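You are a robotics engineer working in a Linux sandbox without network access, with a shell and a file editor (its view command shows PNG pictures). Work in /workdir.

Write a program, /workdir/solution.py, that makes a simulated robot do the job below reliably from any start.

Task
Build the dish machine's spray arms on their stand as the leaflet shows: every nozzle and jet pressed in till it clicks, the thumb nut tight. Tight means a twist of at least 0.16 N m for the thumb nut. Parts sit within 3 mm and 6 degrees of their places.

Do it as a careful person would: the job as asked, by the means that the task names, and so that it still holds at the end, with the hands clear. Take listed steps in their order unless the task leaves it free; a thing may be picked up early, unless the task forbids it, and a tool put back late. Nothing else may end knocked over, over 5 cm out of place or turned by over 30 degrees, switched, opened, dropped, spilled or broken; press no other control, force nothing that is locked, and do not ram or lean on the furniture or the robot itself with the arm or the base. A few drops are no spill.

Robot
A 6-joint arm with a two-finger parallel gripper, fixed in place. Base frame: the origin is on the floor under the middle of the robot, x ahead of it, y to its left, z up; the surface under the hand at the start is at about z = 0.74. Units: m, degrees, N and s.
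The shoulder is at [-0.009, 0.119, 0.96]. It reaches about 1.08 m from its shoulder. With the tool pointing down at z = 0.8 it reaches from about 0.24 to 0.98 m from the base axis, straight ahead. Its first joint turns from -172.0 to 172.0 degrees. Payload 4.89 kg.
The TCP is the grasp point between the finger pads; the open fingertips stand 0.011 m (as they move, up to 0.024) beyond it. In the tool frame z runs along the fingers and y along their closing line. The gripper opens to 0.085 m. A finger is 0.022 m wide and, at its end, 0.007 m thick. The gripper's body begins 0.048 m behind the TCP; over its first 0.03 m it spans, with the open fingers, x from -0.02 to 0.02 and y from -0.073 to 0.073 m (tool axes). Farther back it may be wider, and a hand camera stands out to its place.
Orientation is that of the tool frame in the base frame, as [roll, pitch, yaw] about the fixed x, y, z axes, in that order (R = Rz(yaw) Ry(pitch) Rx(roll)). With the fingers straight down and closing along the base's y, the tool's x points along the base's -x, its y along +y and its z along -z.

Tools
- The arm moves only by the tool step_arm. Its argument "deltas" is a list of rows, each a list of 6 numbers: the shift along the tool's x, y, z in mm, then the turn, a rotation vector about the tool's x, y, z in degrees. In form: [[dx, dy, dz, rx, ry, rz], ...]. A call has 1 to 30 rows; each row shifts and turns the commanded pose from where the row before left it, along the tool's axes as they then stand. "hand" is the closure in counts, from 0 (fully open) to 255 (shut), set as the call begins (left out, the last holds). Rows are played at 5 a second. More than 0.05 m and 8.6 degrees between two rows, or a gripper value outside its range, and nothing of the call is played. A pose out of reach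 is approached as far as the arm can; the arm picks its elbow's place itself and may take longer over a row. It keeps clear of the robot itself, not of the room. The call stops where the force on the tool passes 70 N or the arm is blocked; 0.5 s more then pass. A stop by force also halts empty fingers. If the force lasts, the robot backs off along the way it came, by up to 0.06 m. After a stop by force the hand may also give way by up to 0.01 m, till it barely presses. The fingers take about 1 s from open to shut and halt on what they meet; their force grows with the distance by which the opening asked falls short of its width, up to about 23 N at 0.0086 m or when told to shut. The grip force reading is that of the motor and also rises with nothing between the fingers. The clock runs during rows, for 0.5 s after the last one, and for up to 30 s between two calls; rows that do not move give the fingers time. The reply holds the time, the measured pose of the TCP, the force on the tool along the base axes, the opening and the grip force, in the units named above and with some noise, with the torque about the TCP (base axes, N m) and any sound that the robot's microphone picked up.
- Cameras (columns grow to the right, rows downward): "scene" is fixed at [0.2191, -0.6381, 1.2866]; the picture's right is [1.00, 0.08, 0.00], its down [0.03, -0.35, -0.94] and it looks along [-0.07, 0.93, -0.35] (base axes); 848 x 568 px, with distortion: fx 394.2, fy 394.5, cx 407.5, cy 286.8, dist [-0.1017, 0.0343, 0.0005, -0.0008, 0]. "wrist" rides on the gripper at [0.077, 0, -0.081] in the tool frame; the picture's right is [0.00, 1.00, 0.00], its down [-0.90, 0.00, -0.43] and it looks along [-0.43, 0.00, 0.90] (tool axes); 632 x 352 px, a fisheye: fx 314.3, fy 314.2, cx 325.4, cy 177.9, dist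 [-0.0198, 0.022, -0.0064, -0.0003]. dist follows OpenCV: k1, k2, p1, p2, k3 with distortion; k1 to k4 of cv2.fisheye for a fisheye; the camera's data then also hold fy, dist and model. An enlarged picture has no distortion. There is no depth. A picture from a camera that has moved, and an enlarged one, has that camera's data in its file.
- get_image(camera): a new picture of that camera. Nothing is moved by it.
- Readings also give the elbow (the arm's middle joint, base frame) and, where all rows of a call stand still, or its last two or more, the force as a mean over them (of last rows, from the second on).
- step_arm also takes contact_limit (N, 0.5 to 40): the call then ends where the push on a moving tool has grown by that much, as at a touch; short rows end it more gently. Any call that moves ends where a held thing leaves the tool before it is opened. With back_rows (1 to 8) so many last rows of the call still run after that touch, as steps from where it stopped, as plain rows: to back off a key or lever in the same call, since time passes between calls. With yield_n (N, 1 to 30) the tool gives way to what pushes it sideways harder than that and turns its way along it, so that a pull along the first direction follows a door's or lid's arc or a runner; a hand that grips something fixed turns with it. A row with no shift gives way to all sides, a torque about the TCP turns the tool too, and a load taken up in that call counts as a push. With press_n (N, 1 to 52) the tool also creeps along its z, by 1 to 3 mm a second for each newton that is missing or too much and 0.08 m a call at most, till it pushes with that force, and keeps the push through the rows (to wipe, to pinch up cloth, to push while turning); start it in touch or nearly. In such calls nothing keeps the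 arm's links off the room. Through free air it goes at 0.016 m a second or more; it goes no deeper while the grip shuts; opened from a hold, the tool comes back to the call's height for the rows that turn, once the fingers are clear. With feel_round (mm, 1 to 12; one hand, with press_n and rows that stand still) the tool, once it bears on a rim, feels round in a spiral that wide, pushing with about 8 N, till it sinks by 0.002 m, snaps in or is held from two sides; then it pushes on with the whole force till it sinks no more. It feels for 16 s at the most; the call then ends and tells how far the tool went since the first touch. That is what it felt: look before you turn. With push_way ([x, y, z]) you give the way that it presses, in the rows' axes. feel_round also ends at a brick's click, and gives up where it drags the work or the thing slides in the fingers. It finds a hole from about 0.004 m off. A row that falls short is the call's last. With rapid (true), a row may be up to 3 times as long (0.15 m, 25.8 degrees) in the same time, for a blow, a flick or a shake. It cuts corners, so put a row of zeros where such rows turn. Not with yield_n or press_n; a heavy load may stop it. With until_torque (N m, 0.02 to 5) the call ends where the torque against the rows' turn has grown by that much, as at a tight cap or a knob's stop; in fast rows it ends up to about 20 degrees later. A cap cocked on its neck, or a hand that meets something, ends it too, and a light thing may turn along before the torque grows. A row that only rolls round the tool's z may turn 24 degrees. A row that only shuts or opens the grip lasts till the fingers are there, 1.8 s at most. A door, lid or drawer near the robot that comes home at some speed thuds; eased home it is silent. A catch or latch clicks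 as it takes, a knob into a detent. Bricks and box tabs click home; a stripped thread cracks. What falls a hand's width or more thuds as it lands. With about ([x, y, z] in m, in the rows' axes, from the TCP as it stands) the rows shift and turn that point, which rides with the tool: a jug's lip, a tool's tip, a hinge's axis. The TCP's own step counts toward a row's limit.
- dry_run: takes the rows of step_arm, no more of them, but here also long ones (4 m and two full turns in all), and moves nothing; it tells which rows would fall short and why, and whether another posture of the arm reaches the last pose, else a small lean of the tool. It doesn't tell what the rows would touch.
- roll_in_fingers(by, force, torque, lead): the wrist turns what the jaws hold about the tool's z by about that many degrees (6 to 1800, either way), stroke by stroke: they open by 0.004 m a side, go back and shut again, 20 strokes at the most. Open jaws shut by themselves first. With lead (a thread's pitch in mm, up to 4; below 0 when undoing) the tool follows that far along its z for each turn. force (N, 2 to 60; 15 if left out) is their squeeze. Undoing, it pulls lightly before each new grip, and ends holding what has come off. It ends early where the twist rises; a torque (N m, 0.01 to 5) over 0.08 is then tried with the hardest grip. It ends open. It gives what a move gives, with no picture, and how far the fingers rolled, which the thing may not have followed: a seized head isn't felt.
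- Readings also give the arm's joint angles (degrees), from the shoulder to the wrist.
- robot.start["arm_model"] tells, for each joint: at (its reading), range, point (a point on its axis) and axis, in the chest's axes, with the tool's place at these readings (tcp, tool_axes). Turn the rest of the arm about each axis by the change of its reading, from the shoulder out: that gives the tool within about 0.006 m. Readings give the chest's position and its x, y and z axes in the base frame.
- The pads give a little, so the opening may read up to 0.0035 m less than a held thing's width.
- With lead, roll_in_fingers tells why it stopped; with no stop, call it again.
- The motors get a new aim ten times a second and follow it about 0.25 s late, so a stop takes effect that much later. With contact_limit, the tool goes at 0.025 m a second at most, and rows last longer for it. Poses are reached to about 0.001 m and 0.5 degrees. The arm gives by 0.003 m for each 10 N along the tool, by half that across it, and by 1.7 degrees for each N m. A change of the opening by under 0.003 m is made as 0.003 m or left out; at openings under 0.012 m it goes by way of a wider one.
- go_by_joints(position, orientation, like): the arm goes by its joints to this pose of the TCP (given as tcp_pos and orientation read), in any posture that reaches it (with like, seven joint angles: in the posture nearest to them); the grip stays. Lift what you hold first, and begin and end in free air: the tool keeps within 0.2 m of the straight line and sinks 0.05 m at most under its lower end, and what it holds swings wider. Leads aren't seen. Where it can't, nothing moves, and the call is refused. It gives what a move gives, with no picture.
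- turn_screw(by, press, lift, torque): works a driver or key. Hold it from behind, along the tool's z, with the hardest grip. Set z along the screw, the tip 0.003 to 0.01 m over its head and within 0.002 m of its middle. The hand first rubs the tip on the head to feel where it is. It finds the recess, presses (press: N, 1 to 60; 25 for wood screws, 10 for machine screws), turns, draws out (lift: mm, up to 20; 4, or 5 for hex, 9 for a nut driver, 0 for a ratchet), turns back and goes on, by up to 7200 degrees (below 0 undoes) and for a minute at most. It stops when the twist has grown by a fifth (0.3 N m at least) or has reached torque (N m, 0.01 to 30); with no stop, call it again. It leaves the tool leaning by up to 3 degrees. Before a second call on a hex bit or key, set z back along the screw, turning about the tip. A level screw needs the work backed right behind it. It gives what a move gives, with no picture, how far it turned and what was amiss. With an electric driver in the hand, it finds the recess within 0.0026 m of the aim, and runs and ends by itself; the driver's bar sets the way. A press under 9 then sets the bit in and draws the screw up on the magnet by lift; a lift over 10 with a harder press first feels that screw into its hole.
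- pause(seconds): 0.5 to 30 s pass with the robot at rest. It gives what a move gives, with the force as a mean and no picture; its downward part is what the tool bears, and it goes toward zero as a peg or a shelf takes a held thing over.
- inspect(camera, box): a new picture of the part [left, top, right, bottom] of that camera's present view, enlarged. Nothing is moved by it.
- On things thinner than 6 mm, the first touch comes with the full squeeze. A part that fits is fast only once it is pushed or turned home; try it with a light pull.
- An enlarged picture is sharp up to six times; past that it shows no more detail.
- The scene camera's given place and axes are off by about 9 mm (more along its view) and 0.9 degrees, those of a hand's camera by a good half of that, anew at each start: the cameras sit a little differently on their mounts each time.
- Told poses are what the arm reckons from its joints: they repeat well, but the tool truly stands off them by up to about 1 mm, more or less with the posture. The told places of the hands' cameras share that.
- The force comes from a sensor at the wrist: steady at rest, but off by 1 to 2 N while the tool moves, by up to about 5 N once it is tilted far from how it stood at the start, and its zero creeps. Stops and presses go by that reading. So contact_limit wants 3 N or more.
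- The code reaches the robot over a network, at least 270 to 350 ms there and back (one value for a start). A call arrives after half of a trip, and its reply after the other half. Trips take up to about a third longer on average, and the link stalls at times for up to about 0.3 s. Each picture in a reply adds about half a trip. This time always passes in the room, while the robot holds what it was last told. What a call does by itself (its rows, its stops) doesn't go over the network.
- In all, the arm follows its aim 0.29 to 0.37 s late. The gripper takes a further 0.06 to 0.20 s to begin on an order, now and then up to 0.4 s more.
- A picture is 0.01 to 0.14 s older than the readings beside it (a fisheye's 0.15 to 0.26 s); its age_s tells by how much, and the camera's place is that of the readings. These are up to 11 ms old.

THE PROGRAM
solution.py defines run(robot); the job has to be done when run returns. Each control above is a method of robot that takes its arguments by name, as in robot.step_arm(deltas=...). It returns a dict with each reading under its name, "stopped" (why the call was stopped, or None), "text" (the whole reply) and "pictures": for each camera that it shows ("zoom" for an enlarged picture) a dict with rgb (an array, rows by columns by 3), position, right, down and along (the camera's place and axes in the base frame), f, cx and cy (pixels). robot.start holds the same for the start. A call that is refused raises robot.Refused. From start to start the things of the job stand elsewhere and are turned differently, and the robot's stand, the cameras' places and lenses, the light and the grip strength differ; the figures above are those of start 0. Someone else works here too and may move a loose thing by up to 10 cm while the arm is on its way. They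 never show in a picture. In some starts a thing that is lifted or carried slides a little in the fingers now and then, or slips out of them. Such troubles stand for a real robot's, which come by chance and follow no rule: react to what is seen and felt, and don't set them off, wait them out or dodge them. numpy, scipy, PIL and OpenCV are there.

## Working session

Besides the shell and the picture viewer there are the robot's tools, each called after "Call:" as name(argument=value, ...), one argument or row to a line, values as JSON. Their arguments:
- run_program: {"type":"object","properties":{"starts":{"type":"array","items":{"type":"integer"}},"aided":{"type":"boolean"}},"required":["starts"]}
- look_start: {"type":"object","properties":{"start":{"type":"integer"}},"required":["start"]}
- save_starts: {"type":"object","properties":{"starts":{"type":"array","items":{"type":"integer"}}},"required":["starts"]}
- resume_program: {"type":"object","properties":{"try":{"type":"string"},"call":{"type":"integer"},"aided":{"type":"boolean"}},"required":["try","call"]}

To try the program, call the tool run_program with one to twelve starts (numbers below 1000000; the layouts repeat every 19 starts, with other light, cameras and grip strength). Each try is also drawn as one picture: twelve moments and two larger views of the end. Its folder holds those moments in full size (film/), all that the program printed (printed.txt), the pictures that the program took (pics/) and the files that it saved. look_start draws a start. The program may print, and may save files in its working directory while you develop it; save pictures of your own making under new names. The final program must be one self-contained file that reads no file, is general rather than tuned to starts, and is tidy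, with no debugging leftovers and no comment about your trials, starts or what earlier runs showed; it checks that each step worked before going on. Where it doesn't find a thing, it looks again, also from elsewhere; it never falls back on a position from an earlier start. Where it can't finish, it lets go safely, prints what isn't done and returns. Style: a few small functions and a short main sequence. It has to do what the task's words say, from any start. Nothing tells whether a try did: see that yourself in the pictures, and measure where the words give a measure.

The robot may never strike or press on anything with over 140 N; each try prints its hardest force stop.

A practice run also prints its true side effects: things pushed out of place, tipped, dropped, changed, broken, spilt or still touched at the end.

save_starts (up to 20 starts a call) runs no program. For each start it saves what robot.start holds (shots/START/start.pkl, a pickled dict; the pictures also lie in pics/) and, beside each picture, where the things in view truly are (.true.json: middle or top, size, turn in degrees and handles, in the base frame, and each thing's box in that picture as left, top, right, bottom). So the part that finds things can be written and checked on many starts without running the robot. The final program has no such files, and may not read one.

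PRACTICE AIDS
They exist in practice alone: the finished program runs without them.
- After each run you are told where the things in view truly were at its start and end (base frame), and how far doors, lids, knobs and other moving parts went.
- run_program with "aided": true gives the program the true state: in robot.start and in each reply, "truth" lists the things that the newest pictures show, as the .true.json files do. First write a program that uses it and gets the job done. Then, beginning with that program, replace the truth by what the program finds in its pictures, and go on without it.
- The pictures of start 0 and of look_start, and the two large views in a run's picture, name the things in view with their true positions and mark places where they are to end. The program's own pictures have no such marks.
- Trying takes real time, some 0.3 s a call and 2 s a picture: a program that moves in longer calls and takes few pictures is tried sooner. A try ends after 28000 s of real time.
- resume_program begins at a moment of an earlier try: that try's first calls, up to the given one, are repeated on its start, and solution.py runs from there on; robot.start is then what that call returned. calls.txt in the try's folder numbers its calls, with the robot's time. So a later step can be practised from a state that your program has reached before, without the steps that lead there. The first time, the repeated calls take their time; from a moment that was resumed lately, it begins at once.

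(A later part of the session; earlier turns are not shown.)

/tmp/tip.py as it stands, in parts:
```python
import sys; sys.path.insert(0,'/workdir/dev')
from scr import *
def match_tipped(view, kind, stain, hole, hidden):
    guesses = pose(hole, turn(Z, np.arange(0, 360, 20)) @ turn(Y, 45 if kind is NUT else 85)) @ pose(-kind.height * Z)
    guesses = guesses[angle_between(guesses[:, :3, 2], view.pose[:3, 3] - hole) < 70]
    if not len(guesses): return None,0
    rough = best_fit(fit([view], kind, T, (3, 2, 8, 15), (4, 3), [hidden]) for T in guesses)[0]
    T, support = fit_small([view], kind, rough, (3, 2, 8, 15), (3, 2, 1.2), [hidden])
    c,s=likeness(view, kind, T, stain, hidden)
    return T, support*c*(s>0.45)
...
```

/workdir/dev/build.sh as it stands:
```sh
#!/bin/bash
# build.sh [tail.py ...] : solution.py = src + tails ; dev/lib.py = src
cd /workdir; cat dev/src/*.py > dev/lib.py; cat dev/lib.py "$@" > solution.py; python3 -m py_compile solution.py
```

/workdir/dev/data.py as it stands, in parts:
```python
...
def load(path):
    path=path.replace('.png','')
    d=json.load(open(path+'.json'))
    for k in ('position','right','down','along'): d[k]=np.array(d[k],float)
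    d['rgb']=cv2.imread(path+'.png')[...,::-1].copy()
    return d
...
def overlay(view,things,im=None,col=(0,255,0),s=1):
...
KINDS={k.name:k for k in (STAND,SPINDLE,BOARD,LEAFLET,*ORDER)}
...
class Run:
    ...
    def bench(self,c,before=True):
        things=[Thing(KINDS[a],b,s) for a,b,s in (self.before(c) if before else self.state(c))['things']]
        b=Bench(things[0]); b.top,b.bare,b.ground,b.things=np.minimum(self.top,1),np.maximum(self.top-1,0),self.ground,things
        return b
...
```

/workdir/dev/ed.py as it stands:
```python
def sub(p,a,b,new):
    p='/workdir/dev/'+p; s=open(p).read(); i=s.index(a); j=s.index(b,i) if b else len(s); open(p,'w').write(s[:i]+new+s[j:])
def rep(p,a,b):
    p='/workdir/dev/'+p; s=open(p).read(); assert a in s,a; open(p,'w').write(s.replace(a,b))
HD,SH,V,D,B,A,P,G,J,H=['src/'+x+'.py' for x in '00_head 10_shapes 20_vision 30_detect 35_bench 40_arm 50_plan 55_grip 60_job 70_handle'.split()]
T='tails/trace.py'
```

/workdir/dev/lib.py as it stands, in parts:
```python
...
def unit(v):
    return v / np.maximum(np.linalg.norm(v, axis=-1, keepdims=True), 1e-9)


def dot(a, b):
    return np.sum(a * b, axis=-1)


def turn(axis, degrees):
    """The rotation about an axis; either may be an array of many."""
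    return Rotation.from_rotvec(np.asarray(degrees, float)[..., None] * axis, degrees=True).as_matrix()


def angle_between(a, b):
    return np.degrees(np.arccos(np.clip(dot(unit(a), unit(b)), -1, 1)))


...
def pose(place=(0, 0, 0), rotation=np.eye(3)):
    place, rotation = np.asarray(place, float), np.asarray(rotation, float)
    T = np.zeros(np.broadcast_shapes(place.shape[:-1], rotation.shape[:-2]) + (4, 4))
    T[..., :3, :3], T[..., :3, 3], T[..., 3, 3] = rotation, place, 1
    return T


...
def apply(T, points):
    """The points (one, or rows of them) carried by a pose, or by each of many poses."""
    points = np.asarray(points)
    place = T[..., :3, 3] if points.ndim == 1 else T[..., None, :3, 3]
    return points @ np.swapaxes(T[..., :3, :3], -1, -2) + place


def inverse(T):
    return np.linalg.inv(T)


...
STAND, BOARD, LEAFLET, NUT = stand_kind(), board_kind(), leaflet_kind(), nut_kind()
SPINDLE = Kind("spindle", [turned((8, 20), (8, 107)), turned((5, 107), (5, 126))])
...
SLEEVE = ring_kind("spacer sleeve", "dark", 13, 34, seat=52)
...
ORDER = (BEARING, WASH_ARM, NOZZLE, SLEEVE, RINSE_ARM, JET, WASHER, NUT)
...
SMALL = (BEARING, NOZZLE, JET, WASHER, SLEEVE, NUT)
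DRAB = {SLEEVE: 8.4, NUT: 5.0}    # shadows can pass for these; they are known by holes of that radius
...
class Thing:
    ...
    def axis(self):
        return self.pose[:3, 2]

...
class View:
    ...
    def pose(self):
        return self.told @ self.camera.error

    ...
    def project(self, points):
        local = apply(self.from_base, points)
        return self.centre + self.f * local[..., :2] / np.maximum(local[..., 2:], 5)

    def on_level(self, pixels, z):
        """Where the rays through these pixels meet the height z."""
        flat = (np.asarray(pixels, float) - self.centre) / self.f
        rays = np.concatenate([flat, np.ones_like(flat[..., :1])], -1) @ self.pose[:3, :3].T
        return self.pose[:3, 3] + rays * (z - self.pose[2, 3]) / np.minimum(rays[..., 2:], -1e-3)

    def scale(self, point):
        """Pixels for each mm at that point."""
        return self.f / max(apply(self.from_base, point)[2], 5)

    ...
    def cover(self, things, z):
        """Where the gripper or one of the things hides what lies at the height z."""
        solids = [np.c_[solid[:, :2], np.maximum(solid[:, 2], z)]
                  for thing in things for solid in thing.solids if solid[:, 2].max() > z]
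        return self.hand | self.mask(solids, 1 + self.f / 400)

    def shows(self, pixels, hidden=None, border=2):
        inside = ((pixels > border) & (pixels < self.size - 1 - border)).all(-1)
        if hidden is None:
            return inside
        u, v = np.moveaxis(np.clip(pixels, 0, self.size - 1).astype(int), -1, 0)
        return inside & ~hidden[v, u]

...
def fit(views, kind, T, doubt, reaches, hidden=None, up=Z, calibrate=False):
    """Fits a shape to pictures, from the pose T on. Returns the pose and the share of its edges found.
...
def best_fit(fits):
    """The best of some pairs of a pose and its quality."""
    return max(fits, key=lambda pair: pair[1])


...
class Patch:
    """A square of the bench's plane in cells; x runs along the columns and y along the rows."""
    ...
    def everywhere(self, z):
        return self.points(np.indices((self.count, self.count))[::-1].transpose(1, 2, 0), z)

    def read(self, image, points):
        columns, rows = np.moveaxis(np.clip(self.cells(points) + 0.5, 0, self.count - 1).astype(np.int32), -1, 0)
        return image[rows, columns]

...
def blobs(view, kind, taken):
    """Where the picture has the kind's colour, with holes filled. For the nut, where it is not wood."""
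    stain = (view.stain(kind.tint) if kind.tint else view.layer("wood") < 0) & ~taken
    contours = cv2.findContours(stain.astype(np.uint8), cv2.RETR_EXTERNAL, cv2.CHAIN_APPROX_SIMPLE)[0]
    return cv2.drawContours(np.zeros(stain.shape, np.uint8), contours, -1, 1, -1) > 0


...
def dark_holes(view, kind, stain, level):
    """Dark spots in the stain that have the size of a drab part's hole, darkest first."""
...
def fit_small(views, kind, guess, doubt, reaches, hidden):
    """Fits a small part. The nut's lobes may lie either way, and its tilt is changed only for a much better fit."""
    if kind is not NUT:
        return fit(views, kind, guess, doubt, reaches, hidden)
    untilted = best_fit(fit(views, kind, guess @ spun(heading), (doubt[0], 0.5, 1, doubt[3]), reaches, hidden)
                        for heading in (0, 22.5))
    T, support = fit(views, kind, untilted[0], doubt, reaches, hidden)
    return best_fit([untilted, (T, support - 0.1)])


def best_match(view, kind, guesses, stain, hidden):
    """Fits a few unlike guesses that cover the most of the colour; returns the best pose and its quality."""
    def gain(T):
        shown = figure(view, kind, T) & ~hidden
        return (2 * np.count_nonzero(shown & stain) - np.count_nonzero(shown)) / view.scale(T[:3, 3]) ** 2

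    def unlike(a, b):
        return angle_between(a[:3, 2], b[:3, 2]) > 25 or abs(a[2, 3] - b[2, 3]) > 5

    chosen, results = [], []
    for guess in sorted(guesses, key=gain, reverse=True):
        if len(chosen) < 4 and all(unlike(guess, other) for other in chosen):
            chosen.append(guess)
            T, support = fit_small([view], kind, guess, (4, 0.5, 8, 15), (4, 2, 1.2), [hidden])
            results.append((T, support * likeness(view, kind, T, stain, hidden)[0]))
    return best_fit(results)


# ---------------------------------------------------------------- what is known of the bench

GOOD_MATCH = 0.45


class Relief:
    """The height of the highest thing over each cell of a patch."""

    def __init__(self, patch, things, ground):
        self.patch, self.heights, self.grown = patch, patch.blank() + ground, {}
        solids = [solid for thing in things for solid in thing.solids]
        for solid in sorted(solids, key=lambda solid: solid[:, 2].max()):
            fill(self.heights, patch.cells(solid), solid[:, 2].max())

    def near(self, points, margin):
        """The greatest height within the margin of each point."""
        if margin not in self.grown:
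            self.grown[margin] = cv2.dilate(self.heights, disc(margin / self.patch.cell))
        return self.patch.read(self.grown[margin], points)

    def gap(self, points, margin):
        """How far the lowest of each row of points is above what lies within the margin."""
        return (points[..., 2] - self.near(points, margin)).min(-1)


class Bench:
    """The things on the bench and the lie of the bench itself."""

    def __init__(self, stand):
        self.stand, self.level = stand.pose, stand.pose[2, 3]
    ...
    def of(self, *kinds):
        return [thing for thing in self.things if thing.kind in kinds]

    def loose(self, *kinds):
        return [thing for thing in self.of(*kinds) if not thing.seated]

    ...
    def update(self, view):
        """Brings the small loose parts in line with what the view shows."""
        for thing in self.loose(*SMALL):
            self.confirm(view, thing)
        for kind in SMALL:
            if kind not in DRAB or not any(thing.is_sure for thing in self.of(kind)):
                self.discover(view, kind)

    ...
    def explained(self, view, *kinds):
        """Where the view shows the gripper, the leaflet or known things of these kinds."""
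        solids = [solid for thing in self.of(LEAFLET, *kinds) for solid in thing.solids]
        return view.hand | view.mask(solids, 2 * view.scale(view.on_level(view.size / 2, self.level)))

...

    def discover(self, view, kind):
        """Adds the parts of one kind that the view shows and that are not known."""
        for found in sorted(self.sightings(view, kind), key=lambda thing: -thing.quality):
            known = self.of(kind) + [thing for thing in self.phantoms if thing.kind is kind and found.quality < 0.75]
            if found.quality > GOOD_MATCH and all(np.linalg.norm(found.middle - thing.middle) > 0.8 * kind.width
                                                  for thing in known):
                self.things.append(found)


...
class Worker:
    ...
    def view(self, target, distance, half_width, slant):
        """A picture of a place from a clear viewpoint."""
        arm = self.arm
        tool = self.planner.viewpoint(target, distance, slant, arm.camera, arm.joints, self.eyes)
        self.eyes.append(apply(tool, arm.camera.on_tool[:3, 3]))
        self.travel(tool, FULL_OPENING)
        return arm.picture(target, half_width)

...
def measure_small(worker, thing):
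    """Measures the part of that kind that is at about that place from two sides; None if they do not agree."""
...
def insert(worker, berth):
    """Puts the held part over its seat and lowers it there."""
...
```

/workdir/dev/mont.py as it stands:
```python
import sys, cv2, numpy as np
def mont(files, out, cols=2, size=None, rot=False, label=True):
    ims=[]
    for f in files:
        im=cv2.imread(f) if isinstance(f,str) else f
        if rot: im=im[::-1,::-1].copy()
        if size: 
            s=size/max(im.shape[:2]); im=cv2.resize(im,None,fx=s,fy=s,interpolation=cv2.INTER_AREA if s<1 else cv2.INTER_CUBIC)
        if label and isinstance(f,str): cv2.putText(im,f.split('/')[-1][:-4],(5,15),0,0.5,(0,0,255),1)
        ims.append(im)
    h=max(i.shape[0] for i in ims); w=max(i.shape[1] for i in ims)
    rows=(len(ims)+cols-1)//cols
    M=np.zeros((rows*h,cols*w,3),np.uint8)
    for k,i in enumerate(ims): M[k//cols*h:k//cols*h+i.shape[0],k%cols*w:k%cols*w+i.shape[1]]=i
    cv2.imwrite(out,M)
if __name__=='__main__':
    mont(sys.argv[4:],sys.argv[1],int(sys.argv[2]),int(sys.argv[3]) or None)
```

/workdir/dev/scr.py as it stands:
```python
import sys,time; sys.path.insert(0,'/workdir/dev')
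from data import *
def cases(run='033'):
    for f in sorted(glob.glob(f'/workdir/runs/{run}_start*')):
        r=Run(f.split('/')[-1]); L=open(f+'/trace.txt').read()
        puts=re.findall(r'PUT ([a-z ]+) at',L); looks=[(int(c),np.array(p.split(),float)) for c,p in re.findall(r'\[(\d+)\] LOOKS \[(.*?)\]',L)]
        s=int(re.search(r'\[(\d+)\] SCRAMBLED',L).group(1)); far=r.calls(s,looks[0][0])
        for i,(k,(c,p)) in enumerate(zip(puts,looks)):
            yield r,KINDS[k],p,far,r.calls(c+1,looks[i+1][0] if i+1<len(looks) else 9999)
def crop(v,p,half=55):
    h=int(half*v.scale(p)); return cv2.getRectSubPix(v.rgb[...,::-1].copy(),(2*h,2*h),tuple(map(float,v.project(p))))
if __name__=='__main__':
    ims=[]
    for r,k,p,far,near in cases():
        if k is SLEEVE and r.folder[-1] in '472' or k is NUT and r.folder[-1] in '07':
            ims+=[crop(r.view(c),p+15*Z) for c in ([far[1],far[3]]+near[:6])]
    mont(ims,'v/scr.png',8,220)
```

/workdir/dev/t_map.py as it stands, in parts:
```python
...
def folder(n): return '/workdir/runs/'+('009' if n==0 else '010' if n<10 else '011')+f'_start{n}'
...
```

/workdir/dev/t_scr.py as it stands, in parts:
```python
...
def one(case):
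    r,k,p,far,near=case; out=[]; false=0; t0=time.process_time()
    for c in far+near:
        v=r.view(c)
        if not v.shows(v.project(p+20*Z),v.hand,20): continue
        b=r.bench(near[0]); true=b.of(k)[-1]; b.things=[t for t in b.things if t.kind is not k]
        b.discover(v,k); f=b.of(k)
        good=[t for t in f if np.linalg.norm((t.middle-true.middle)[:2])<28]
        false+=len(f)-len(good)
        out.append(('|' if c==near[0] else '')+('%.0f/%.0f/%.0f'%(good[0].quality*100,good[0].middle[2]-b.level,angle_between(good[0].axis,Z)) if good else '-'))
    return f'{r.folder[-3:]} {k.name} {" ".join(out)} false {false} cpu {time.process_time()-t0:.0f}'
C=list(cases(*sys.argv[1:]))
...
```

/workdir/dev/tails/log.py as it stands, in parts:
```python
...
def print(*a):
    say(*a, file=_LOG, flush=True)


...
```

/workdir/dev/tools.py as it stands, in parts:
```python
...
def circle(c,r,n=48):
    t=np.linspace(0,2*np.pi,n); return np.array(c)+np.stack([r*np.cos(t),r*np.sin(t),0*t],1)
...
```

```bash
cd /workdir && cat > /tmp/tip2.py <<'E'
import sys; sys.path.insert(0,'/workdir/dev')
from scr import *
exec(open('/tmp/tip.py').read().split('def one')[0].split('from scr import *')[1])
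ims=[]
for r,k,p,far,near in cases('037'):
    if k is NUT: continue
    for c in (near[1],near[4],near[6],near[7]):
        v=r.view(c); b=r.bench(near[0]); true=b.of(k)[-1]; b.things=[t for t in b.things if t.kind is not k]
        stain = blobs(v, k, b.explained(v, SPINDLE, *ORDER))
        hidden=v.cover(b.things,b.level+18); res=[]; holes=list(dark_holes(v,k,stain,b.level))
        for px in holes:
            T,q=match_tipped(v,k,stain,v.on_level(px,b.level+18),hidden)
            if T is not None: res.append(Thing(k,T,quality=q))
        good=sorted([t for t in res if np.linalg.norm((t.middle-true.middle)[:2])<25],key=lambda t:-t.quality)[:1]
        im=np.clip(v.rgb[...,::-1]*1.6,0,255).astype(np.uint8); im[hidden]//=2
        overlay(v,good,im)
        for h in holes: cv2.circle(im,h,3,(0,0,255),-1)
        h=int(42*v.scale(p)); im=cv2.resize(cv2.getRectSubPix(im,(2*h,2*h),tuple(map(float,v.project(p+12*Z)))),(200,200))
        if good: cv2.putText(im,'%.2f'%good[0].quality,(5,20),0,0.6,(0,0,255),2)
        ims.append(im)
mont(ims,'v/s37b.png',8,200)
E
python3 /tmp/tip2.py
```

```text
(no output)
```

View /workdir/v/s37b.png

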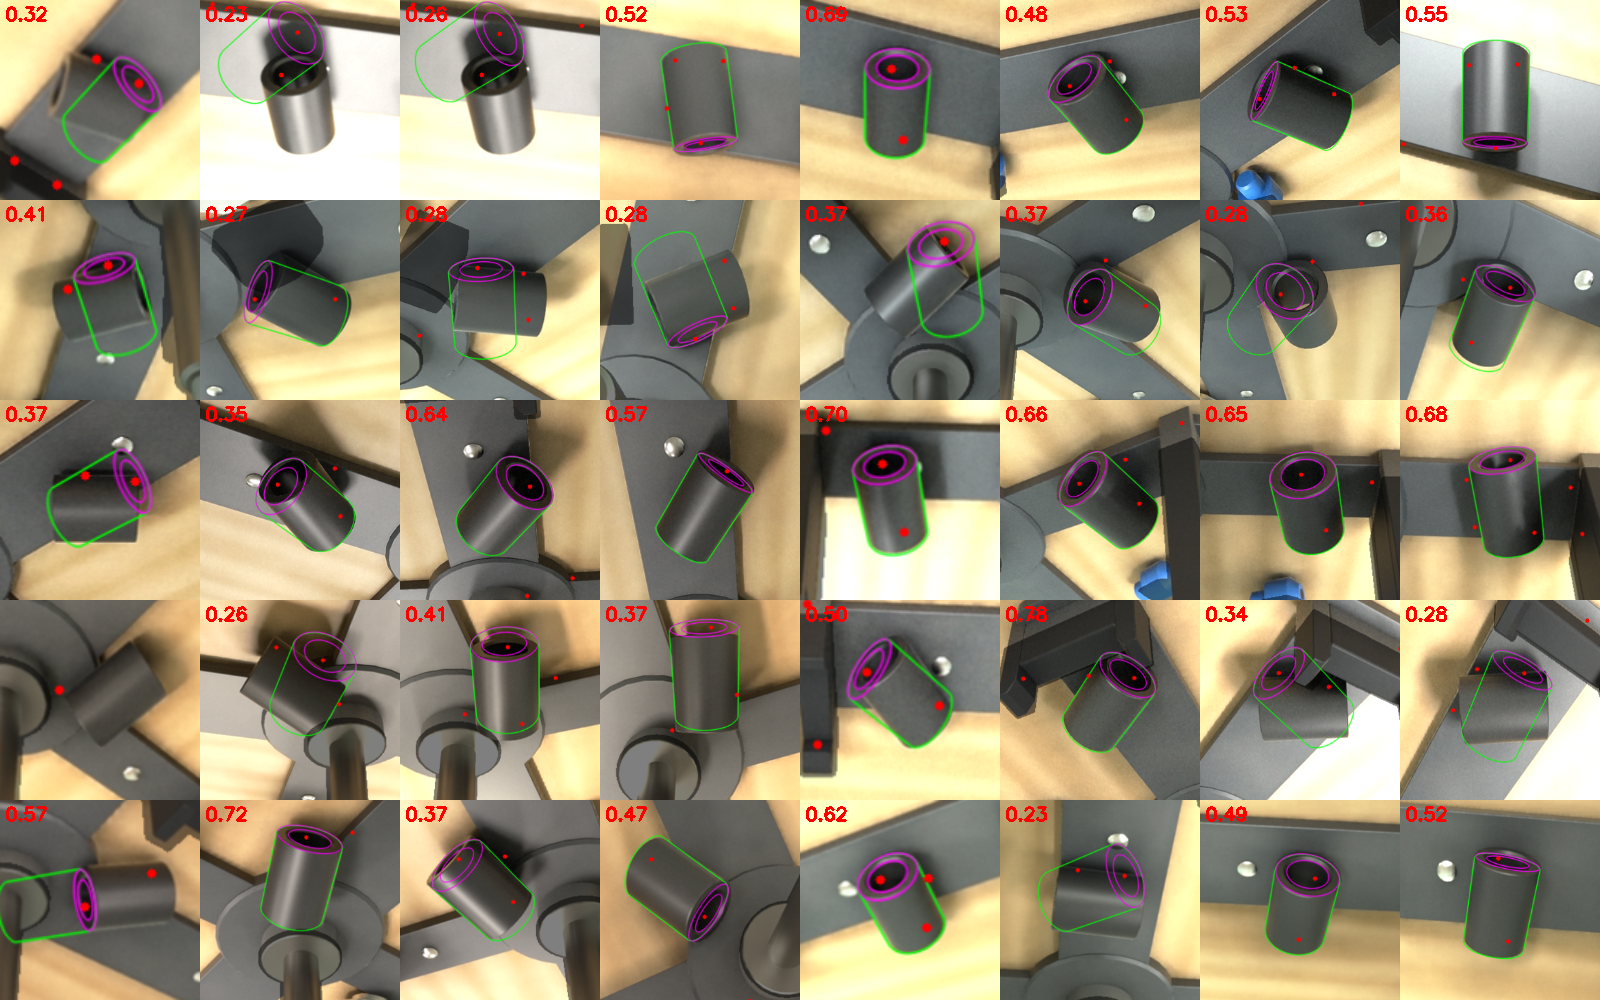

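```bash
cd /workdir && cat > /tmp/tip3.py <<'E'
import sys; sys.path.insert(0,'/workdir/dev')
from scr import *
def side_scores(view, hidden, places, axes):
    """How clearly the view shows the silhouette of a sleeve lying at each place along each axis."""
    rays = unit(view.pose[:3, 3] - places)
    across = unit(np.cross(axes, rays)); facing = np.cross(across, axes)
    layer = view.layer("dark"); s=view.scale(places.mean(0))
    layer = cv2.GaussianBlur(layer,(0,0),0.6*s)
    total=0
    near=np.sign(dot(axes,rays))[:,None]
    pts=[]
    for side in (1,-1):
        for t in (-13,-6,0,6,13): pts.append((places+t*axes+13*side*across, side*across))
        for a in np.radians([-45,-15,15,45]):
            pts.append((places+17*side*axes+13*(np.sin(a)*across-np.cos(a)*side*near*facing), unit(side*axes+0.0*across)))
    out=[]
    for p,n in pts:
        px=view.project(p); nn=unit(view.project(p+n)-px)*1.5*s
        def rd(q):
            u,v=np.clip(q+0.5,0,view.size-1).astype(int).T; return layer[v,u]
        out.append(np.clip((rd(px-nn)-rd(px+nn))/0.15,-1,1)*view.shows(px,hidden))
    return np.mean(out,0)
def one(case):
    r,k,p,far,near=case; t0=time.process_time()
    b=r.bench(near[0]); true=b.of(k)[-1]; b.things=[t for t in b.things if t.kind is not k]
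    res=[]
    for name,cs in (('far',far[:6]),('near',near[:3])):
        views=[r.view(c) for c in cs]
        hidden=[v.cover(b.things,b.level+19) for v in views]
        patch=Patch(b.stand[:3,3],190,2.5); cells=patch.everywhere(b.level+18).reshape(-1,3)
        rel=Relief(patch,b.of(STAND),b.level)
        cells=cells[(rel.near(cells,10)>b.level+3)&(rel.near(cells,10)<b.level+10)]
        best=[]
        for h in range(0,180,12):
            ax=np.tile(turn(Z,h)@X,(len(cells),1))
            sc=np.mean([side_scores(v,m,cells,ax) for v,m in zip(views,hidden)],0)
            d=np.linalg.norm((cells-true.middle)[:,:2],axis=1)
            best.append((sc[d<25].max(),sc[d>=25].max(),h,cells[np.where(d<25,sc,-9).argmax()]))
        g=max(best,key=lambda x:x[0]); f=max(x[1] for x in best)
        T0=pose(g[3],turn(Z,g[2])@turn(Y,90))@pose(-k.middle)
        T,q=fit(views,replace(k,marks=[]),T0,(3,2,8,10),(4,3,2,1.2),hidden)
        T2,q2=fit(views,k,T,(3,2,8,10),(2,1.2),hidden)
        res.append(f'{name} true {g[0]:.2f} false {f:.2f} fit {q:.2f} marks {q2:.2f} z {apply(T,k.middle)[2]-b.level:.0f} tilt {angle_between(T[:3,2],Z):.0f}')
    return f'{r.folder[-3:]} '+' | '.join(res)+f' cpu {time.process_time()-t0:.0f}'
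C=[c for c in cases('037') if c[1] is SLEEVE]
def idx(i): return one(C[i])
from multiprocessing import Pool
if __name__=='__main__':
  with Pool(2) as p:
    for s in p.imap(idx,range(len(C))): print(s,flush=True)
E
python3 /tmp/tip3.py
```

```text
rt0 far true 0.74 false 0.66 fit 0.57 marks 0.58 z 19 tilt 84 | near true 0.76 false 0.48 fit 0.35 marks 0.33 z 17 tilt 87 cpu 3
t11 far true 0.74 false 0.67 fit 0.55 marks 0.52 z 20 tilt 79 | near true 0.90 false 0.49 fit 0.72 marks 0.73 z 19 tilt 89 cpu 5
t12 far true 0.75 false 0.69 fit 0.85 marks 0.85 z 20 tilt 91 | near true 0.83 false 0.67 fit 0.54 marks 0.64 z 18 tilt 86 cpu 3
t14 far true 0.64 false 0.69 fit 0.31 marks 0.31 z 20 tilt 95 | near true 0.72 false 0.57 fit 0.60 marks 0.48 z 17 tilt 91 cpu 4
t15 far true 0.63 false 0.69 fit 0.81 marks 0.74 z 19 tilt 93 | near true 0.81 false 0.69 fit 0.67 marks 0.67 z 20 tilt 94 cpu 3
t17 far true 0.76 false 0.58 fit 0.38 marks 0.36 z 21 tilt 84 | near true 0.72 false 0.60 fit 0.30 marks 0.30 z 16 tilt 85 cpu 3
rt2 far true 0.71 false 0.68 fit 0.58 marks 0.59 z 17 tilt 97 | near true 0.69 false 0.59 fit 0.43 marks 0.38 z 17 tilt 97 cpu 4
rt4 far true 0.60 false 0.50 fit 0.25 marks 0.28 z 17 tilt 90 | near true 0.65 false 0.52 fit 0.58 marks 0.65 z 19 tilt 91 cpu 3
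rt7 far true 0.66 false 0.68 fit 0.18 marks 0.17 z 16 tilt 88 | near true 0.77 false 0.56 fit 0.74 marks 0.72 z 17 tilt 107 cpu 3
rt8 far true 0.65 false 0.67 fit 0.36 marks 0.38 z 18 tilt 89 | near true 0.69 false 0.45 fit 0.68 marks 0.70 z 18 tilt 89 cpu 2
```

```bash
cd /workdir && cat > /tmp/tip4.py <<'E'
import sys; sys.path.insert(0,'/tmp')
from tip3 import *
ims=[]
for r,k,p,far,near in C:
    b=r.bench(near[0]); true=b.of(k)[-1]; b.things=[t for t in b.things if t.kind is not k]
    views=[r.view(c) for c in near[:3]]
    hidden=[v.cover(b.things,b.level+19) for v in views]
    patch=Patch(true.middle,25,2); cells=patch.everywhere(b.level+18).reshape(-1,3)
    best=[]
    for h in range(0,180,10):
        ax=np.tile(turn(Z,h)@X,(len(cells),1))
        sc=np.mean([side_scores(v,m,cells,ax) for v,m in zip(views,hidden)],0)
        best.append((sc.max(),h,cells[sc.argmax()]))
    g=max(best,key=lambda x:x[0])
    T0=pose(g[2],turn(Z,g[1])@turn(Y,90))@pose(-k.middle)
    T,q=fit(views,replace(k,marks=[]),T0,(3,2,8,10),(4,3,2,1.2),hidden)
    qs=[]
    for c in near:
        v=r.view(c); h=v.cover(b.things,b.level+19)
        T1,q1=fit([v],replace(k,marks=[]),T,(3,1,8,10),(4,3,2,1.2),[h])
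        qs.append('%.2f(%.1f)'%(q1,np.linalg.norm(apply(T1,k.middle)-apply(T,k.middle))))
        if c in (near[0],near[1],near[2],near[7]):
            im=np.clip(v.rgb[...,::-1]*1.6,0,255).astype(np.uint8); im[h]//=2
            s=3 if v.scale(p)<3 else 1
            im=cv2.resize(im,None,fx=s,fy=s,interpolation=cv2.INTER_CUBIC)
            overlay(v,[Thing(replace(k,marks=[]),T)],im,s=s)
            hh=int(34*v.scale(p)*s); ims.append(cv2.resize(cv2.getRectSubPix(im,(2*hh,2*hh),tuple(map(float,v.project(apply(T,k.middle))*s))),(200,200)))
    print(r.folder[-3:],'%.2f'%q,' '.join(qs))
mont(ims,'v/s37c.png',8,200)
E
python3 /tmp/tip4.py
```

```text
rt0 0.38 0.67(1.1) 0.28(2.0) 0.28(2.6) 0.38(1.2) 0.48(2.4) 0.54(3.0) 0.49(1.1) 0.63(3.5)
t11 0.72 0.86(0.6) 0.81(1.1) 0.77(0.8) 0.83(2.1) 0.82(1.5) 0.87(0.4) 0.78(1.7) 0.79(2.0)
t12 0.76 0.93(0.9) 0.77(1.0) 0.86(0.5) 0.77(0.5) 0.88(1.2) 0.95(0.2) 0.92(0.4) 0.87(0.3)
t14 0.61 0.82(0.4) 0.79(1.5) 0.71(0.5) 0.69(0.1) 0.52(1.8) 0.66(0.8) 0.74(2.1) 0.55(0.7)
t15 0.68 0.87(0.5) 0.38(1.1) 0.76(1.0) 0.86(0.8) 0.79(1.6) 0.87(0.7) 0.62(1.8) 0.81(0.9)
t17 0.30 0.45(0.3) 0.47(0.5) 0.29(1.0) 0.33(2.4) 0.21(6.1) 0.46(1.3) 0.17(4.2) 0.26(0.8)
rt2 0.43 0.56(1.2) 0.55(0.4) 0.48(1.3) 0.47(0.5) 0.49(1.6) 0.36(0.4) 0.48(0.6) 0.45(1.1)
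rt4 0.59 0.68(0.5) 0.80(0.6) 0.58(0.1) 0.75(1.3) 0.70(2.2) 0.87(0.9) 0.75(0.4) 0.75(0.6)
rt7 0.62 0.72(1.1) 0.92(1.2) 0.67(1.0) 0.84(0.9) 0.68(3.5) 0.59(0.7) 0.76(1.4) 0.50(0.8)
rt8 0.64 0.73(0.7) 0.56(1.2) 0.75(1.4) 0.84(0.9) 0.29(0.8) 0.93(1.2) 0.87(1.1) 0.82(1.6)
```

View /workdir/v/s37c.png

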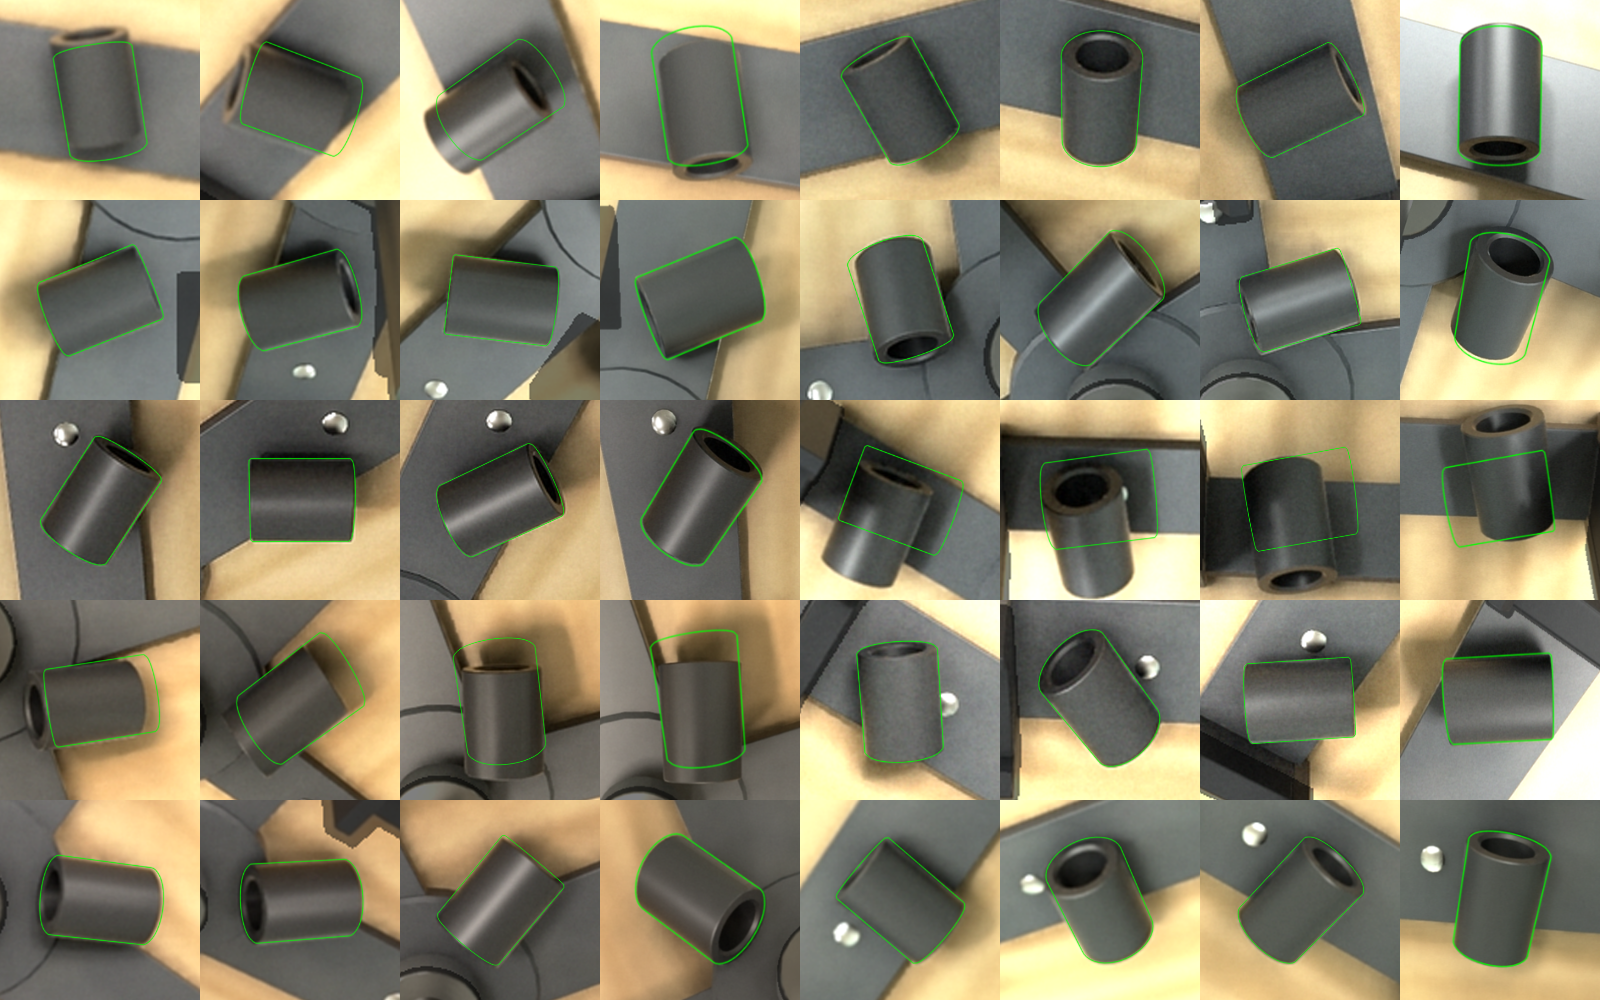

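```bash
cd /workdir && cat > /tmp/cnt.py <<'E'
import sys; sys.path.insert(0,'/workdir/dev')
from data import *
from collections import Counter
tot=Counter(); on=Counter()
for n in range(19):
    e,g,top,ground,th=pickle.load(open(glob.glob(f'/workdir/runs/02[34]_start{n+19}')[0]+'/bench.pkl','rb'))
    th=[Thing(KINDS[a],b) for a,b in th]; b=Bench(th[0]); b.things=th; s=''
    for t in th:
        if t.kind not in SMALL: continue
        r=Relief(Patch(t.middle,60,1),b.of(STAND),b.level); rb=Relief(Patch(t.middle,60,1),b.of(BOARD),b.level)
        tot[t.kind.name]+=1
        p=apply(inverse(b.stand),t.middle)
        if r.near(t.middle,t.kind.width/2-2)>b.level+1: on[t.kind.name,'stand']+=1; s+=f' {t.kind.name}@stand{np.round(p)} t{angle_between(t.axis,Z):.0f};'
        elif rb.near(t.middle,t.kind.width/2-2)>b.level+1: on[t.kind.name,'board']+=1
        if t.kind in DRAB: s+=f' [{t.kind.name[:6]} {np.round(p[:2])} t{angle_between(t.axis,Z):.0f}]'
    print(n,s)
print(tot,on)
E
python3 /tmp/cnt.py
```

```text
0  thrust bearing@stand[-30.  77.   5.] t8; [thumb  [-488.    8.] t1]
1  wash nozzle@stand[-35.   1.  18.] t85; [thumb  [-151.  165.] t0] [spacer [-453. -104.] t7]
2  rinse jet@stand[-119.   13.   14.] t90; [thumb  [-284.   38.] t1]
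3  [thumb  [-362.  172.] t1]
4  [spacer [-126. -149.] t1] thrust bearing@stand[ 9. 85. 10.] t11; [thumb  [-441.   68.] t2]
5  wash nozzle@stand[-17.  32.  18.] t83; wash nozzle@stand[ 16. -25.  18.] t92; [spacer [ -81. -135.] t1] [thumb  [-182. -147.] t0]
6  top washer@stand[-122.  -25.    5.] t22; [spacer [-189.   34.] t1] [thumb  [-454.  -76.] t1]
7  wash nozzle@stand[-98. -10.  16.] t89; [spacer [-69. -90.] t6] [thumb  [-437.  161.] t1]
8  [thumb  [-207. -172.] t1] [thumb  [-268.  -61.] t0]
9  rinse jet@stand[-12.  25.  16.] t90; [thumb  [ 36. 171.] t1] [spacer [-129.  100.] t5] [spacer [-716.  -32.] t92] [spacer [-742.   -6.] t87]
10  [thumb  [-501. -131.] t1] [spacer [-132.  159.] t5]
11  top washer@stand[28. 35.  5.] t16; [spacer [-139. -153.] t8] [thumb  [-370.  190.] t0]
12  [thumb  [-141.   82.] t1] [spacer [-181.  -45.] t6]
13  wash nozzle@stand[-57.   5.  16.] t80; [thumb  [-406. -200.] t2]
14  thrust bearing@stand[  7. -87.  11.] t3; rinse jet@stand[-99.   6.  14.] t90; [spacer [-153.   67.] t1] [thumb  [-328. -256.] t2]
15  rinse jet@stand[-56.  12.  14.] t88; [thumb  [-309.   19.] t0]
16  wash nozzle@stand[-142.   -2.   16.] t91; [spacer [-64.  62.] t1] [thumb  [-250.  196.] t1]
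17  [thumb  [-129.  132.] t0] [spacer [-485. -151.] t1]
18  [thumb  [-158.   62.] t0]
Counter({'wash nozzle': 113, 'rinse jet': 76, 'thumb nut': 20, 'top washer': 18, 'thrust bearing': 14, 'spacer sleeve': 14}) Counter({('wash nozzle', 'board'): 11, ('rinse jet', 'board'): 10, ('wash nozzle', 'stand'): 6, ('rinse jet', 'stand'): 4, ('thrust bearing', 'stand'): 3, ('thumb nut', 'board'): 3, ('top washer', 'stand'): 2, ('thrust bearing', 'board'): 1, ('top washer', 'board'): 1})
```

```bash
cd /workdir && cat > /tmp/tip5.py <<'E'
import sys; sys.path.insert(0,'/tmp')
from tip3 import *
def one(case):
    r,k,p,far,near=case; t0=time.process_time()
    b=r.bench(near[0]); true=b.of(k)[-1]; b.things=[t for t in b.things if t.kind is not k]
    out=[]
    for cs in (far[:6],far[:4]):
      views=[r.view(c) for c in cs]
      hidden=[v.cover(b.things,b.level+19) for v in views]
      patch=Patch(b.stand[:3,3],190,2.5); cells=patch.everywhere(b.level+18).reshape(-1,3)
      rel=Relief(patch,b.of(STAND),b.level)
      cells=cells[(rel.near(cells,10)>b.level+3)&(rel.near(cells,10)<b.level+10)]
      H=np.arange(0,180,12)
      sc=np.array([np.mean([side_scores(v,m,cells,np.tile(turn(Z,h)@X,(len(cells),1))) for v,m in zip(views,hidden)],0) for h in H])
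      res=[]
      for _ in range(24):
        i,j=np.unravel_index(sc.argmax(),sc.shape); s=sc[i,j]
        sc[np.ix_(np.abs((H-H[i]+90)%180-90)<20,np.linalg.norm(cells-cells[j],axis=1)<5)]=-1
        T0=pose(cells[j],turn(Z,H[i])@turn(Y,90))@pose(-k.middle)
        T,q=fit(views,replace(k,marks=[]),T0,(3,2,8,10),(4,3,2,1.2),hidden)
        res.append((q,s,np.linalg.norm((apply(T,k.middle)-true.middle)[:2])<25,_))
      g=max([x for x in res if x[2]],default=(0,0,0,0)); f=max([x for x in res if not x[2]],default=(0,0,0,0))
      out.append(f'true q {g[0]:.2f} s {g[1]:.2f} rank {g[3]} false q {f[0]:.2f} s {f[1]:.2f}')
    return f'{r.folder[-3:]} {" | ".join(out)} cpu {time.process_time()-t0:.0f}'
def idx(i): return one(C[i])
with Pool(2) as p:
    for s in p.imap(idx,range(len(C))): print(s,flush=True)
E
python3 /tmp/tip5.py
```

```text
rt0 true q 0.57 s 0.74 rank 0 false q 0.34 s 0.66 | true q 0.64 s 0.80 rank 0 false q 0.40 s 0.71 cpu 4
t11 true q 0.66 s 0.68 rank 1 false q 0.43 s 0.67 | true q 0.69 s 0.68 rank 2 false q 0.43 s 0.65 cpu 4
t12 true q 0.85 s 0.75 rank 0 false q 0.38 s 0.69 | true q 0.88 s 0.73 rank 0 false q 0.41 s 0.70 cpu 4
t14 true q 0.77 s 0.51 rank 21 false q 0.42 s 0.69 | true q 0.68 s 0.55 rank 7 false q 0.42 s 0.70 cpu 4
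t15 true q 0.81 s 0.63 rank 1 false q 0.41 s 0.53 | true q 0.68 s 0.64 rank 2 false q 0.42 s 0.75 cpu 4
t17 true q 0.41 s 0.65 rank 6 false q 0.34 s 0.58 | true q 0.44 s 0.61 rank 8 false q 0.30 s 0.60 cpu 5
rt2 true q 0.58 s 0.56 rank 9 false q 0.39 s 0.68 | true q 0.68 s 0.62 rank 4 false q 0.40 s 0.68 cpu 4
rt4 true q 0.37 s 0.48 rank 17 false q 0.29 s 0.48 | true q 0.49 s 0.52 rank 9 false q 0.38 s 0.47 cpu 4
rt7 true q 0.74 s 0.56 rank 16 false q 0.37 s 0.65 | true q 0.72 s 0.58 rank 14 false q 0.43 s 0.69 cpu 4
rt8 true q 0.64 s 0.60 rank 7 false q 0.44 s 0.59 | true q 0.72 s 0.63 rank 11 false q 0.38 s 0.70 cpu 4
```

```bash
cd /workdir && cp -r dev/src /tmp/src_before_tip && cat > /tmp/e1.py <<'E'
import sys; sys.path.insert(0,'/workdir/dev')
from ed import *
rep(D,'''    T, support = fit(views, kind, untilted[0], doubt, reaches, hidden)
    return best_fit([untilted, (T, support - 0.1)])
''','''    top = kind.height * Z
    tipped = pose(apply(guess, top), turn(Z, np.arange(0, 360, 40)) @ turn(Y, 40)) @ pose(-top)
    starts = [untilted[0], *(tipped if untilted[1] < 0.6 else ())]
    T, support = best_fit(fit(views, kind, start, doubt, reaches, hidden) for start in starts)
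    return best_fit([untilted, (T, support - 0.1)])
''')
rep(D,'''    return best_fit(results)

''','''    return best_fit(results)


def side_contrasts(view, hidden, places, axis):
    """How clearly a view shows each of the four sides of a sleeve that lies along the axis, for many places."""
    rays, layer = unit(view.pose[:3, 3] - places), view.layer("dark")
    across = unit(np.cross(axis, rays))
    bulge = np.cross(axis, across) * np.sign(rays @ axis)[:, None]
    radius, half, share = SLEEVE.width / 2, SLEEVE.height / 2, np.linspace(-0.75, 0.75, 4)[:, None, None]
    for s in (1, -1):
        flank = s * radius * across + share * half * axis
        end = s * half * axis + radius * (share * across + s * np.sqrt(1 - share ** 2) * bulge)
        for offsets, outward in ((flank, s * across), (end, s * axis)):
            pixels = [view.project(places + offsets + step * outward).astype(np.float32) for step in (-1.6, 1.6)]
            inner, outer = (cv2.remap(layer, side, None, cv2.INTER_LINEAR) for side in pixels)
            yield (np.clip((inner - outer) / 0.15, -1, 1) * view.shows(pixels[0], hidden)).mean(0)


def find_lying_sleeve(views, hidden, places):
    """Picks out a sleeve that lies at one of the places, dark on dark, by its outline in several views."""
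    headings, fits = np.arange(0, 180, 12), []
    sides = np.array([np.mean([list(side_contrasts(view, mask, places, axis)) for view, mask in zip(views, hidden)], 0)
                      for axis in turn(Z, headings) @ X])
    scores = sides.mean(1) + sides.min(1)
    for _ in range(24):
        i, j = np.unravel_index(scores.argmax(), scores.shape)
        scores[np.ix_(np.abs(headings - headings[i]) < 20, np.linalg.norm(places - places[j], axis=1) < 5)] = -np.inf
        guess = pose(places[j], turn(Z, headings[i]) @ turn(Y, 90)) @ pose(-SLEEVE.middle)
        fits.append(fit(views, SLEEVE, guess, (3, 2, 8, 10), (4, 3, 2, 1.2), hidden))
    return best_fit(fits)

''')
E
python3 /tmp/e1.py && dev/build.sh && cat > /tmp/tip6.py <<'E'
import sys; sys.path.insert(0,'/workdir/dev')
from scr import *
def one(case):
    r,k,p,far,near=case; t0=time.process_time()
    b=r.bench(near[0]); true=b.of(k)[-1]; b.things=[t for t in b.things if t.kind is not k]
    out=[]
    for cs in (far[:6],far[:4],far[2:6]):
      views=[r.view(c) for c in cs]
      hidden=[v.cover(b.things,b.level+19) for v in views]
      patch=Patch(b.stand[:3,3],190,2.5); cells=patch.everywhere(b.level+18).reshape(-1,3)
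      rel=Relief(patch,b.of(STAND),b.level)
      cells=cells[np.abs(rel.near(cells,10)-b.level-7)<3]
      d=np.linalg.norm((cells-true.middle)[:,:2],axis=1)
      T,q=find_lying_sleeve(views,hidden,cells); e=np.linalg.norm((apply(T,k.middle)-true.middle)[:2])
      T2,q2=find_lying_sleeve(views,hidden,cells[d>35])
      out.append(f'q {q:.2f} e {e:.0f} z {apply(T,k.middle)[2]-b.level:.0f} t {angle_between(T[:3,2],Z):.0f} false {q2:.2f}')
    return f'{r.folder[-3:]} {" | ".join(out)} cpu {time.process_time()-t0:.0f}'
C=[c for c in cases('037') if c[1] is SLEEVE]
def idx(i): return one(C[i])
from multiprocessing import Pool
with Pool(2) as p:
    for s in p.imap(idx,range(len(C))): print(s,flush=True)
E
python3 /tmp/tip6.py
```

```text
rt0 q 0.53 e 1 z 18 t 89 false 0.37 | q 0.54 e 1 z 18 t 86 false 0.35 | q 0.47 e 1 z 17 t 84 false 0.44 cpu 8
t11 q 0.52 e 5 z 19 t 91 false 0.39 | q 0.65 e 2 z 18 t 93 false 0.42 | q 0.54 e 3 z 21 t 84 false 0.40 cpu 11
t12 q 0.85 e 1 z 20 t 91 false 0.36 | q 0.88 e 1 z 20 t 91 false 0.41 | q 0.87 e 1 z 20 t 92 false 0.43 cpu 10
t14 q 0.71 e 9 z 17 t 106 false 0.30 | q 0.68 e 9 z 16 t 102 false 0.39 | q 0.40 e 55 z 16 t 92 false 0.40 cpu 8
t15 q 0.81 e 3 z 19 t 93 false 0.38 | q 0.68 e 4 z 19 t 94 false 0.46 | q 0.79 e 3 z 21 t 92 false 0.44 cpu 8
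t17 q 0.40 e 8 z 20 t 92 false 0.31 | q 0.42 e 9 z 23 t 96 false 0.29 | q 0.38 e 8 z 23 t 98 false 0.34 cpu 10
rt2 q 0.61 e 7 z 18 t 103 false 0.36 | q 0.68 e 7 z 18 t 104 false 0.42 | q 0.62 e 8 z 17 t 98 false 0.40 cpu 11
rt4 q 0.31 e 21 z 20 t 93 false 0.35 | q 0.41 e 4 z 19 t 92 false 0.33 | q 0.37 e 21 z 18 t 90 false 0.35 cpu 11
rt7 q 0.62 e 9 z 17 t 105 false 0.30 | q 0.49 e 9 z 16 t 103 false 0.38 | q 0.37 e 80 z 14 t 88 false 0.37 cpu 8
rt8 q 0.64 e 1 z 19 t 90 false 0.33 | q 0.72 e 1 z 19 t 91 false 0.40 | q 0.44 e 5 z 19 t 90 false 0.42 cpu 8
```

```bash
cd /workdir && cat > /tmp/e2.py <<'E'
import sys; sys.path.insert(0,'/workdir/dev')
from ed import *
rep(B,'''    def discover(self, view, kind):
''','''    def sleeve_on_stand(self, views):
        """What looks most like a sleeve that lies on the stand's foot."""
        patch = Patch(self.stand[:3, 3], 190, 2.5)
        places = patch.everywhere(self.level + 18).reshape(-1, 3)
        places = places[np.abs(Relief(patch, self.of(STAND), self.level).near(places, 10) - self.level - 7) < 3]
        T, quality = find_lying_sleeve(views, [view.cover(self.things, self.level + 19) for view in views], places)
        return Thing(SLEEVE, T, quality=quality)

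    def discover(self, view, kind):
''')
E
python3 /tmp/e2.py && dev/build.sh && cat > /tmp/tip7.py <<'E'
import sys,copy; sys.path.insert(0,'/workdir/dev')
from scr import *
class W:
    def __init__(s,b,views): s.bench,s.views=b,list(views)
    def look(s,*a):
        v=s.views.pop(0); s.bench.update(v); t=s.bench.loose(SLEEVE); s.log+=' %.2f'%t[0].quality if t else ' gone'; return v
def one(case):
    r,k,p,far,near=case; t0=time.process_time()
    b=r.bench(near[0]); true=b.of(k)[-1]; b.things=[t for t in b.things if t.kind is not k]
    t=b.sleeve_on_stand([r.view(c) for c in far[:5]]); base=list(b.things)
    out=[f'{t.quality:.2f}']
    for pair in ((4,5),(4,7),(6,7),(6,3)):
        b.things=base+[Thing(SLEEVE,t.pose.copy(),quality=t.quality)]; w=W(b,[r.view(near[i]) for i in pair]); w.log=''
        m=measure_small(w,b.things[-1])
        out.append(w.log+(f' -> {m.quality:.2f} e {np.linalg.norm(m.middle-t.middle):.0f}' if m else ' -> None'))
    return f'{r.folder[-3:]} {" |".join(out)} cpu {time.process_time()-t0:.0f}'
C=[c for c in cases('037') if c[1] is SLEEVE]
def idx(i): return one(C[i])
from multiprocessing import Pool
with Pool(2) as p:
    for s in p.imap(idx,range(len(C))): print(s,flush=True)
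E
python3 /tmp/tip7.py
```

```text
rt0 0.66 | 0.50 0.82 -> 0.75 e 1 | 0.50 0.66 -> 0.69 e 0 | 0.54 0.65 -> 0.69 e 1 | 0.54 0.61 -> 0.60 e 0 cpu 6
t11 0.51 | 0.82 0.84 -> 0.75 e 1 | 0.82 0.58 -> 0.73 e 2 | 0.78 0.57 -> 0.75 e 2 | 0.78 0.78 -> None cpu 6
t12 0.85 | 0.90 0.95 -> 0.95 e 0 | 0.90 0.88 -> 0.90 e 0 | 0.88 0.88 -> 0.88 e 0 | 0.88 0.78 -> 0.83 e 2 cpu 5
t14 0.33 | 0.50 gone -> None | 0.50 0.97 -> 0.63 e 13 | 0.96 0.58 -> None | 0.96 0.96 -> 0.60 e 12 cpu 11
t15 0.81 | 0.65 0.87 -> 0.69 e 0 | 0.65 0.57 -> 0.61 e 1 | 0.64 0.56 -> 0.55 e 2 | 0.64 0.59 -> 0.56 e 1 cpu 4
t17 0.39 | gone -> None | gone -> None | gone -> None | gone -> None cpu 4
rt2 0.64 | 0.79 0.65 -> 0.75 e 2 | 0.79 0.71 -> 0.71 e 1 | 0.56 0.71 -> None | 0.56 0.79 -> 0.64 e 2 cpu 3
rt4 0.37 | 0.67 0.87 -> 0.70 e 4 | 0.67 0.72 -> 0.70 e 3 | 0.76 0.75 -> 0.77 e 4 | 0.76 0.50 -> None cpu 5
rt7 0.54 | 0.48 0.78 -> None | 0.48 0.77 -> None | 0.72 0.73 -> 0.72 e 1 | 0.72 0.77 -> 0.79 e 2 cpu 4
rt8 0.66 | 0.64 0.93 -> 0.78 e 0 | 0.64 0.72 -> 0.82 e 0 | 0.85 0.71 -> 0.76 e 3 | 0.85 0.84 -> 0.81 e 0 cpu 10
```

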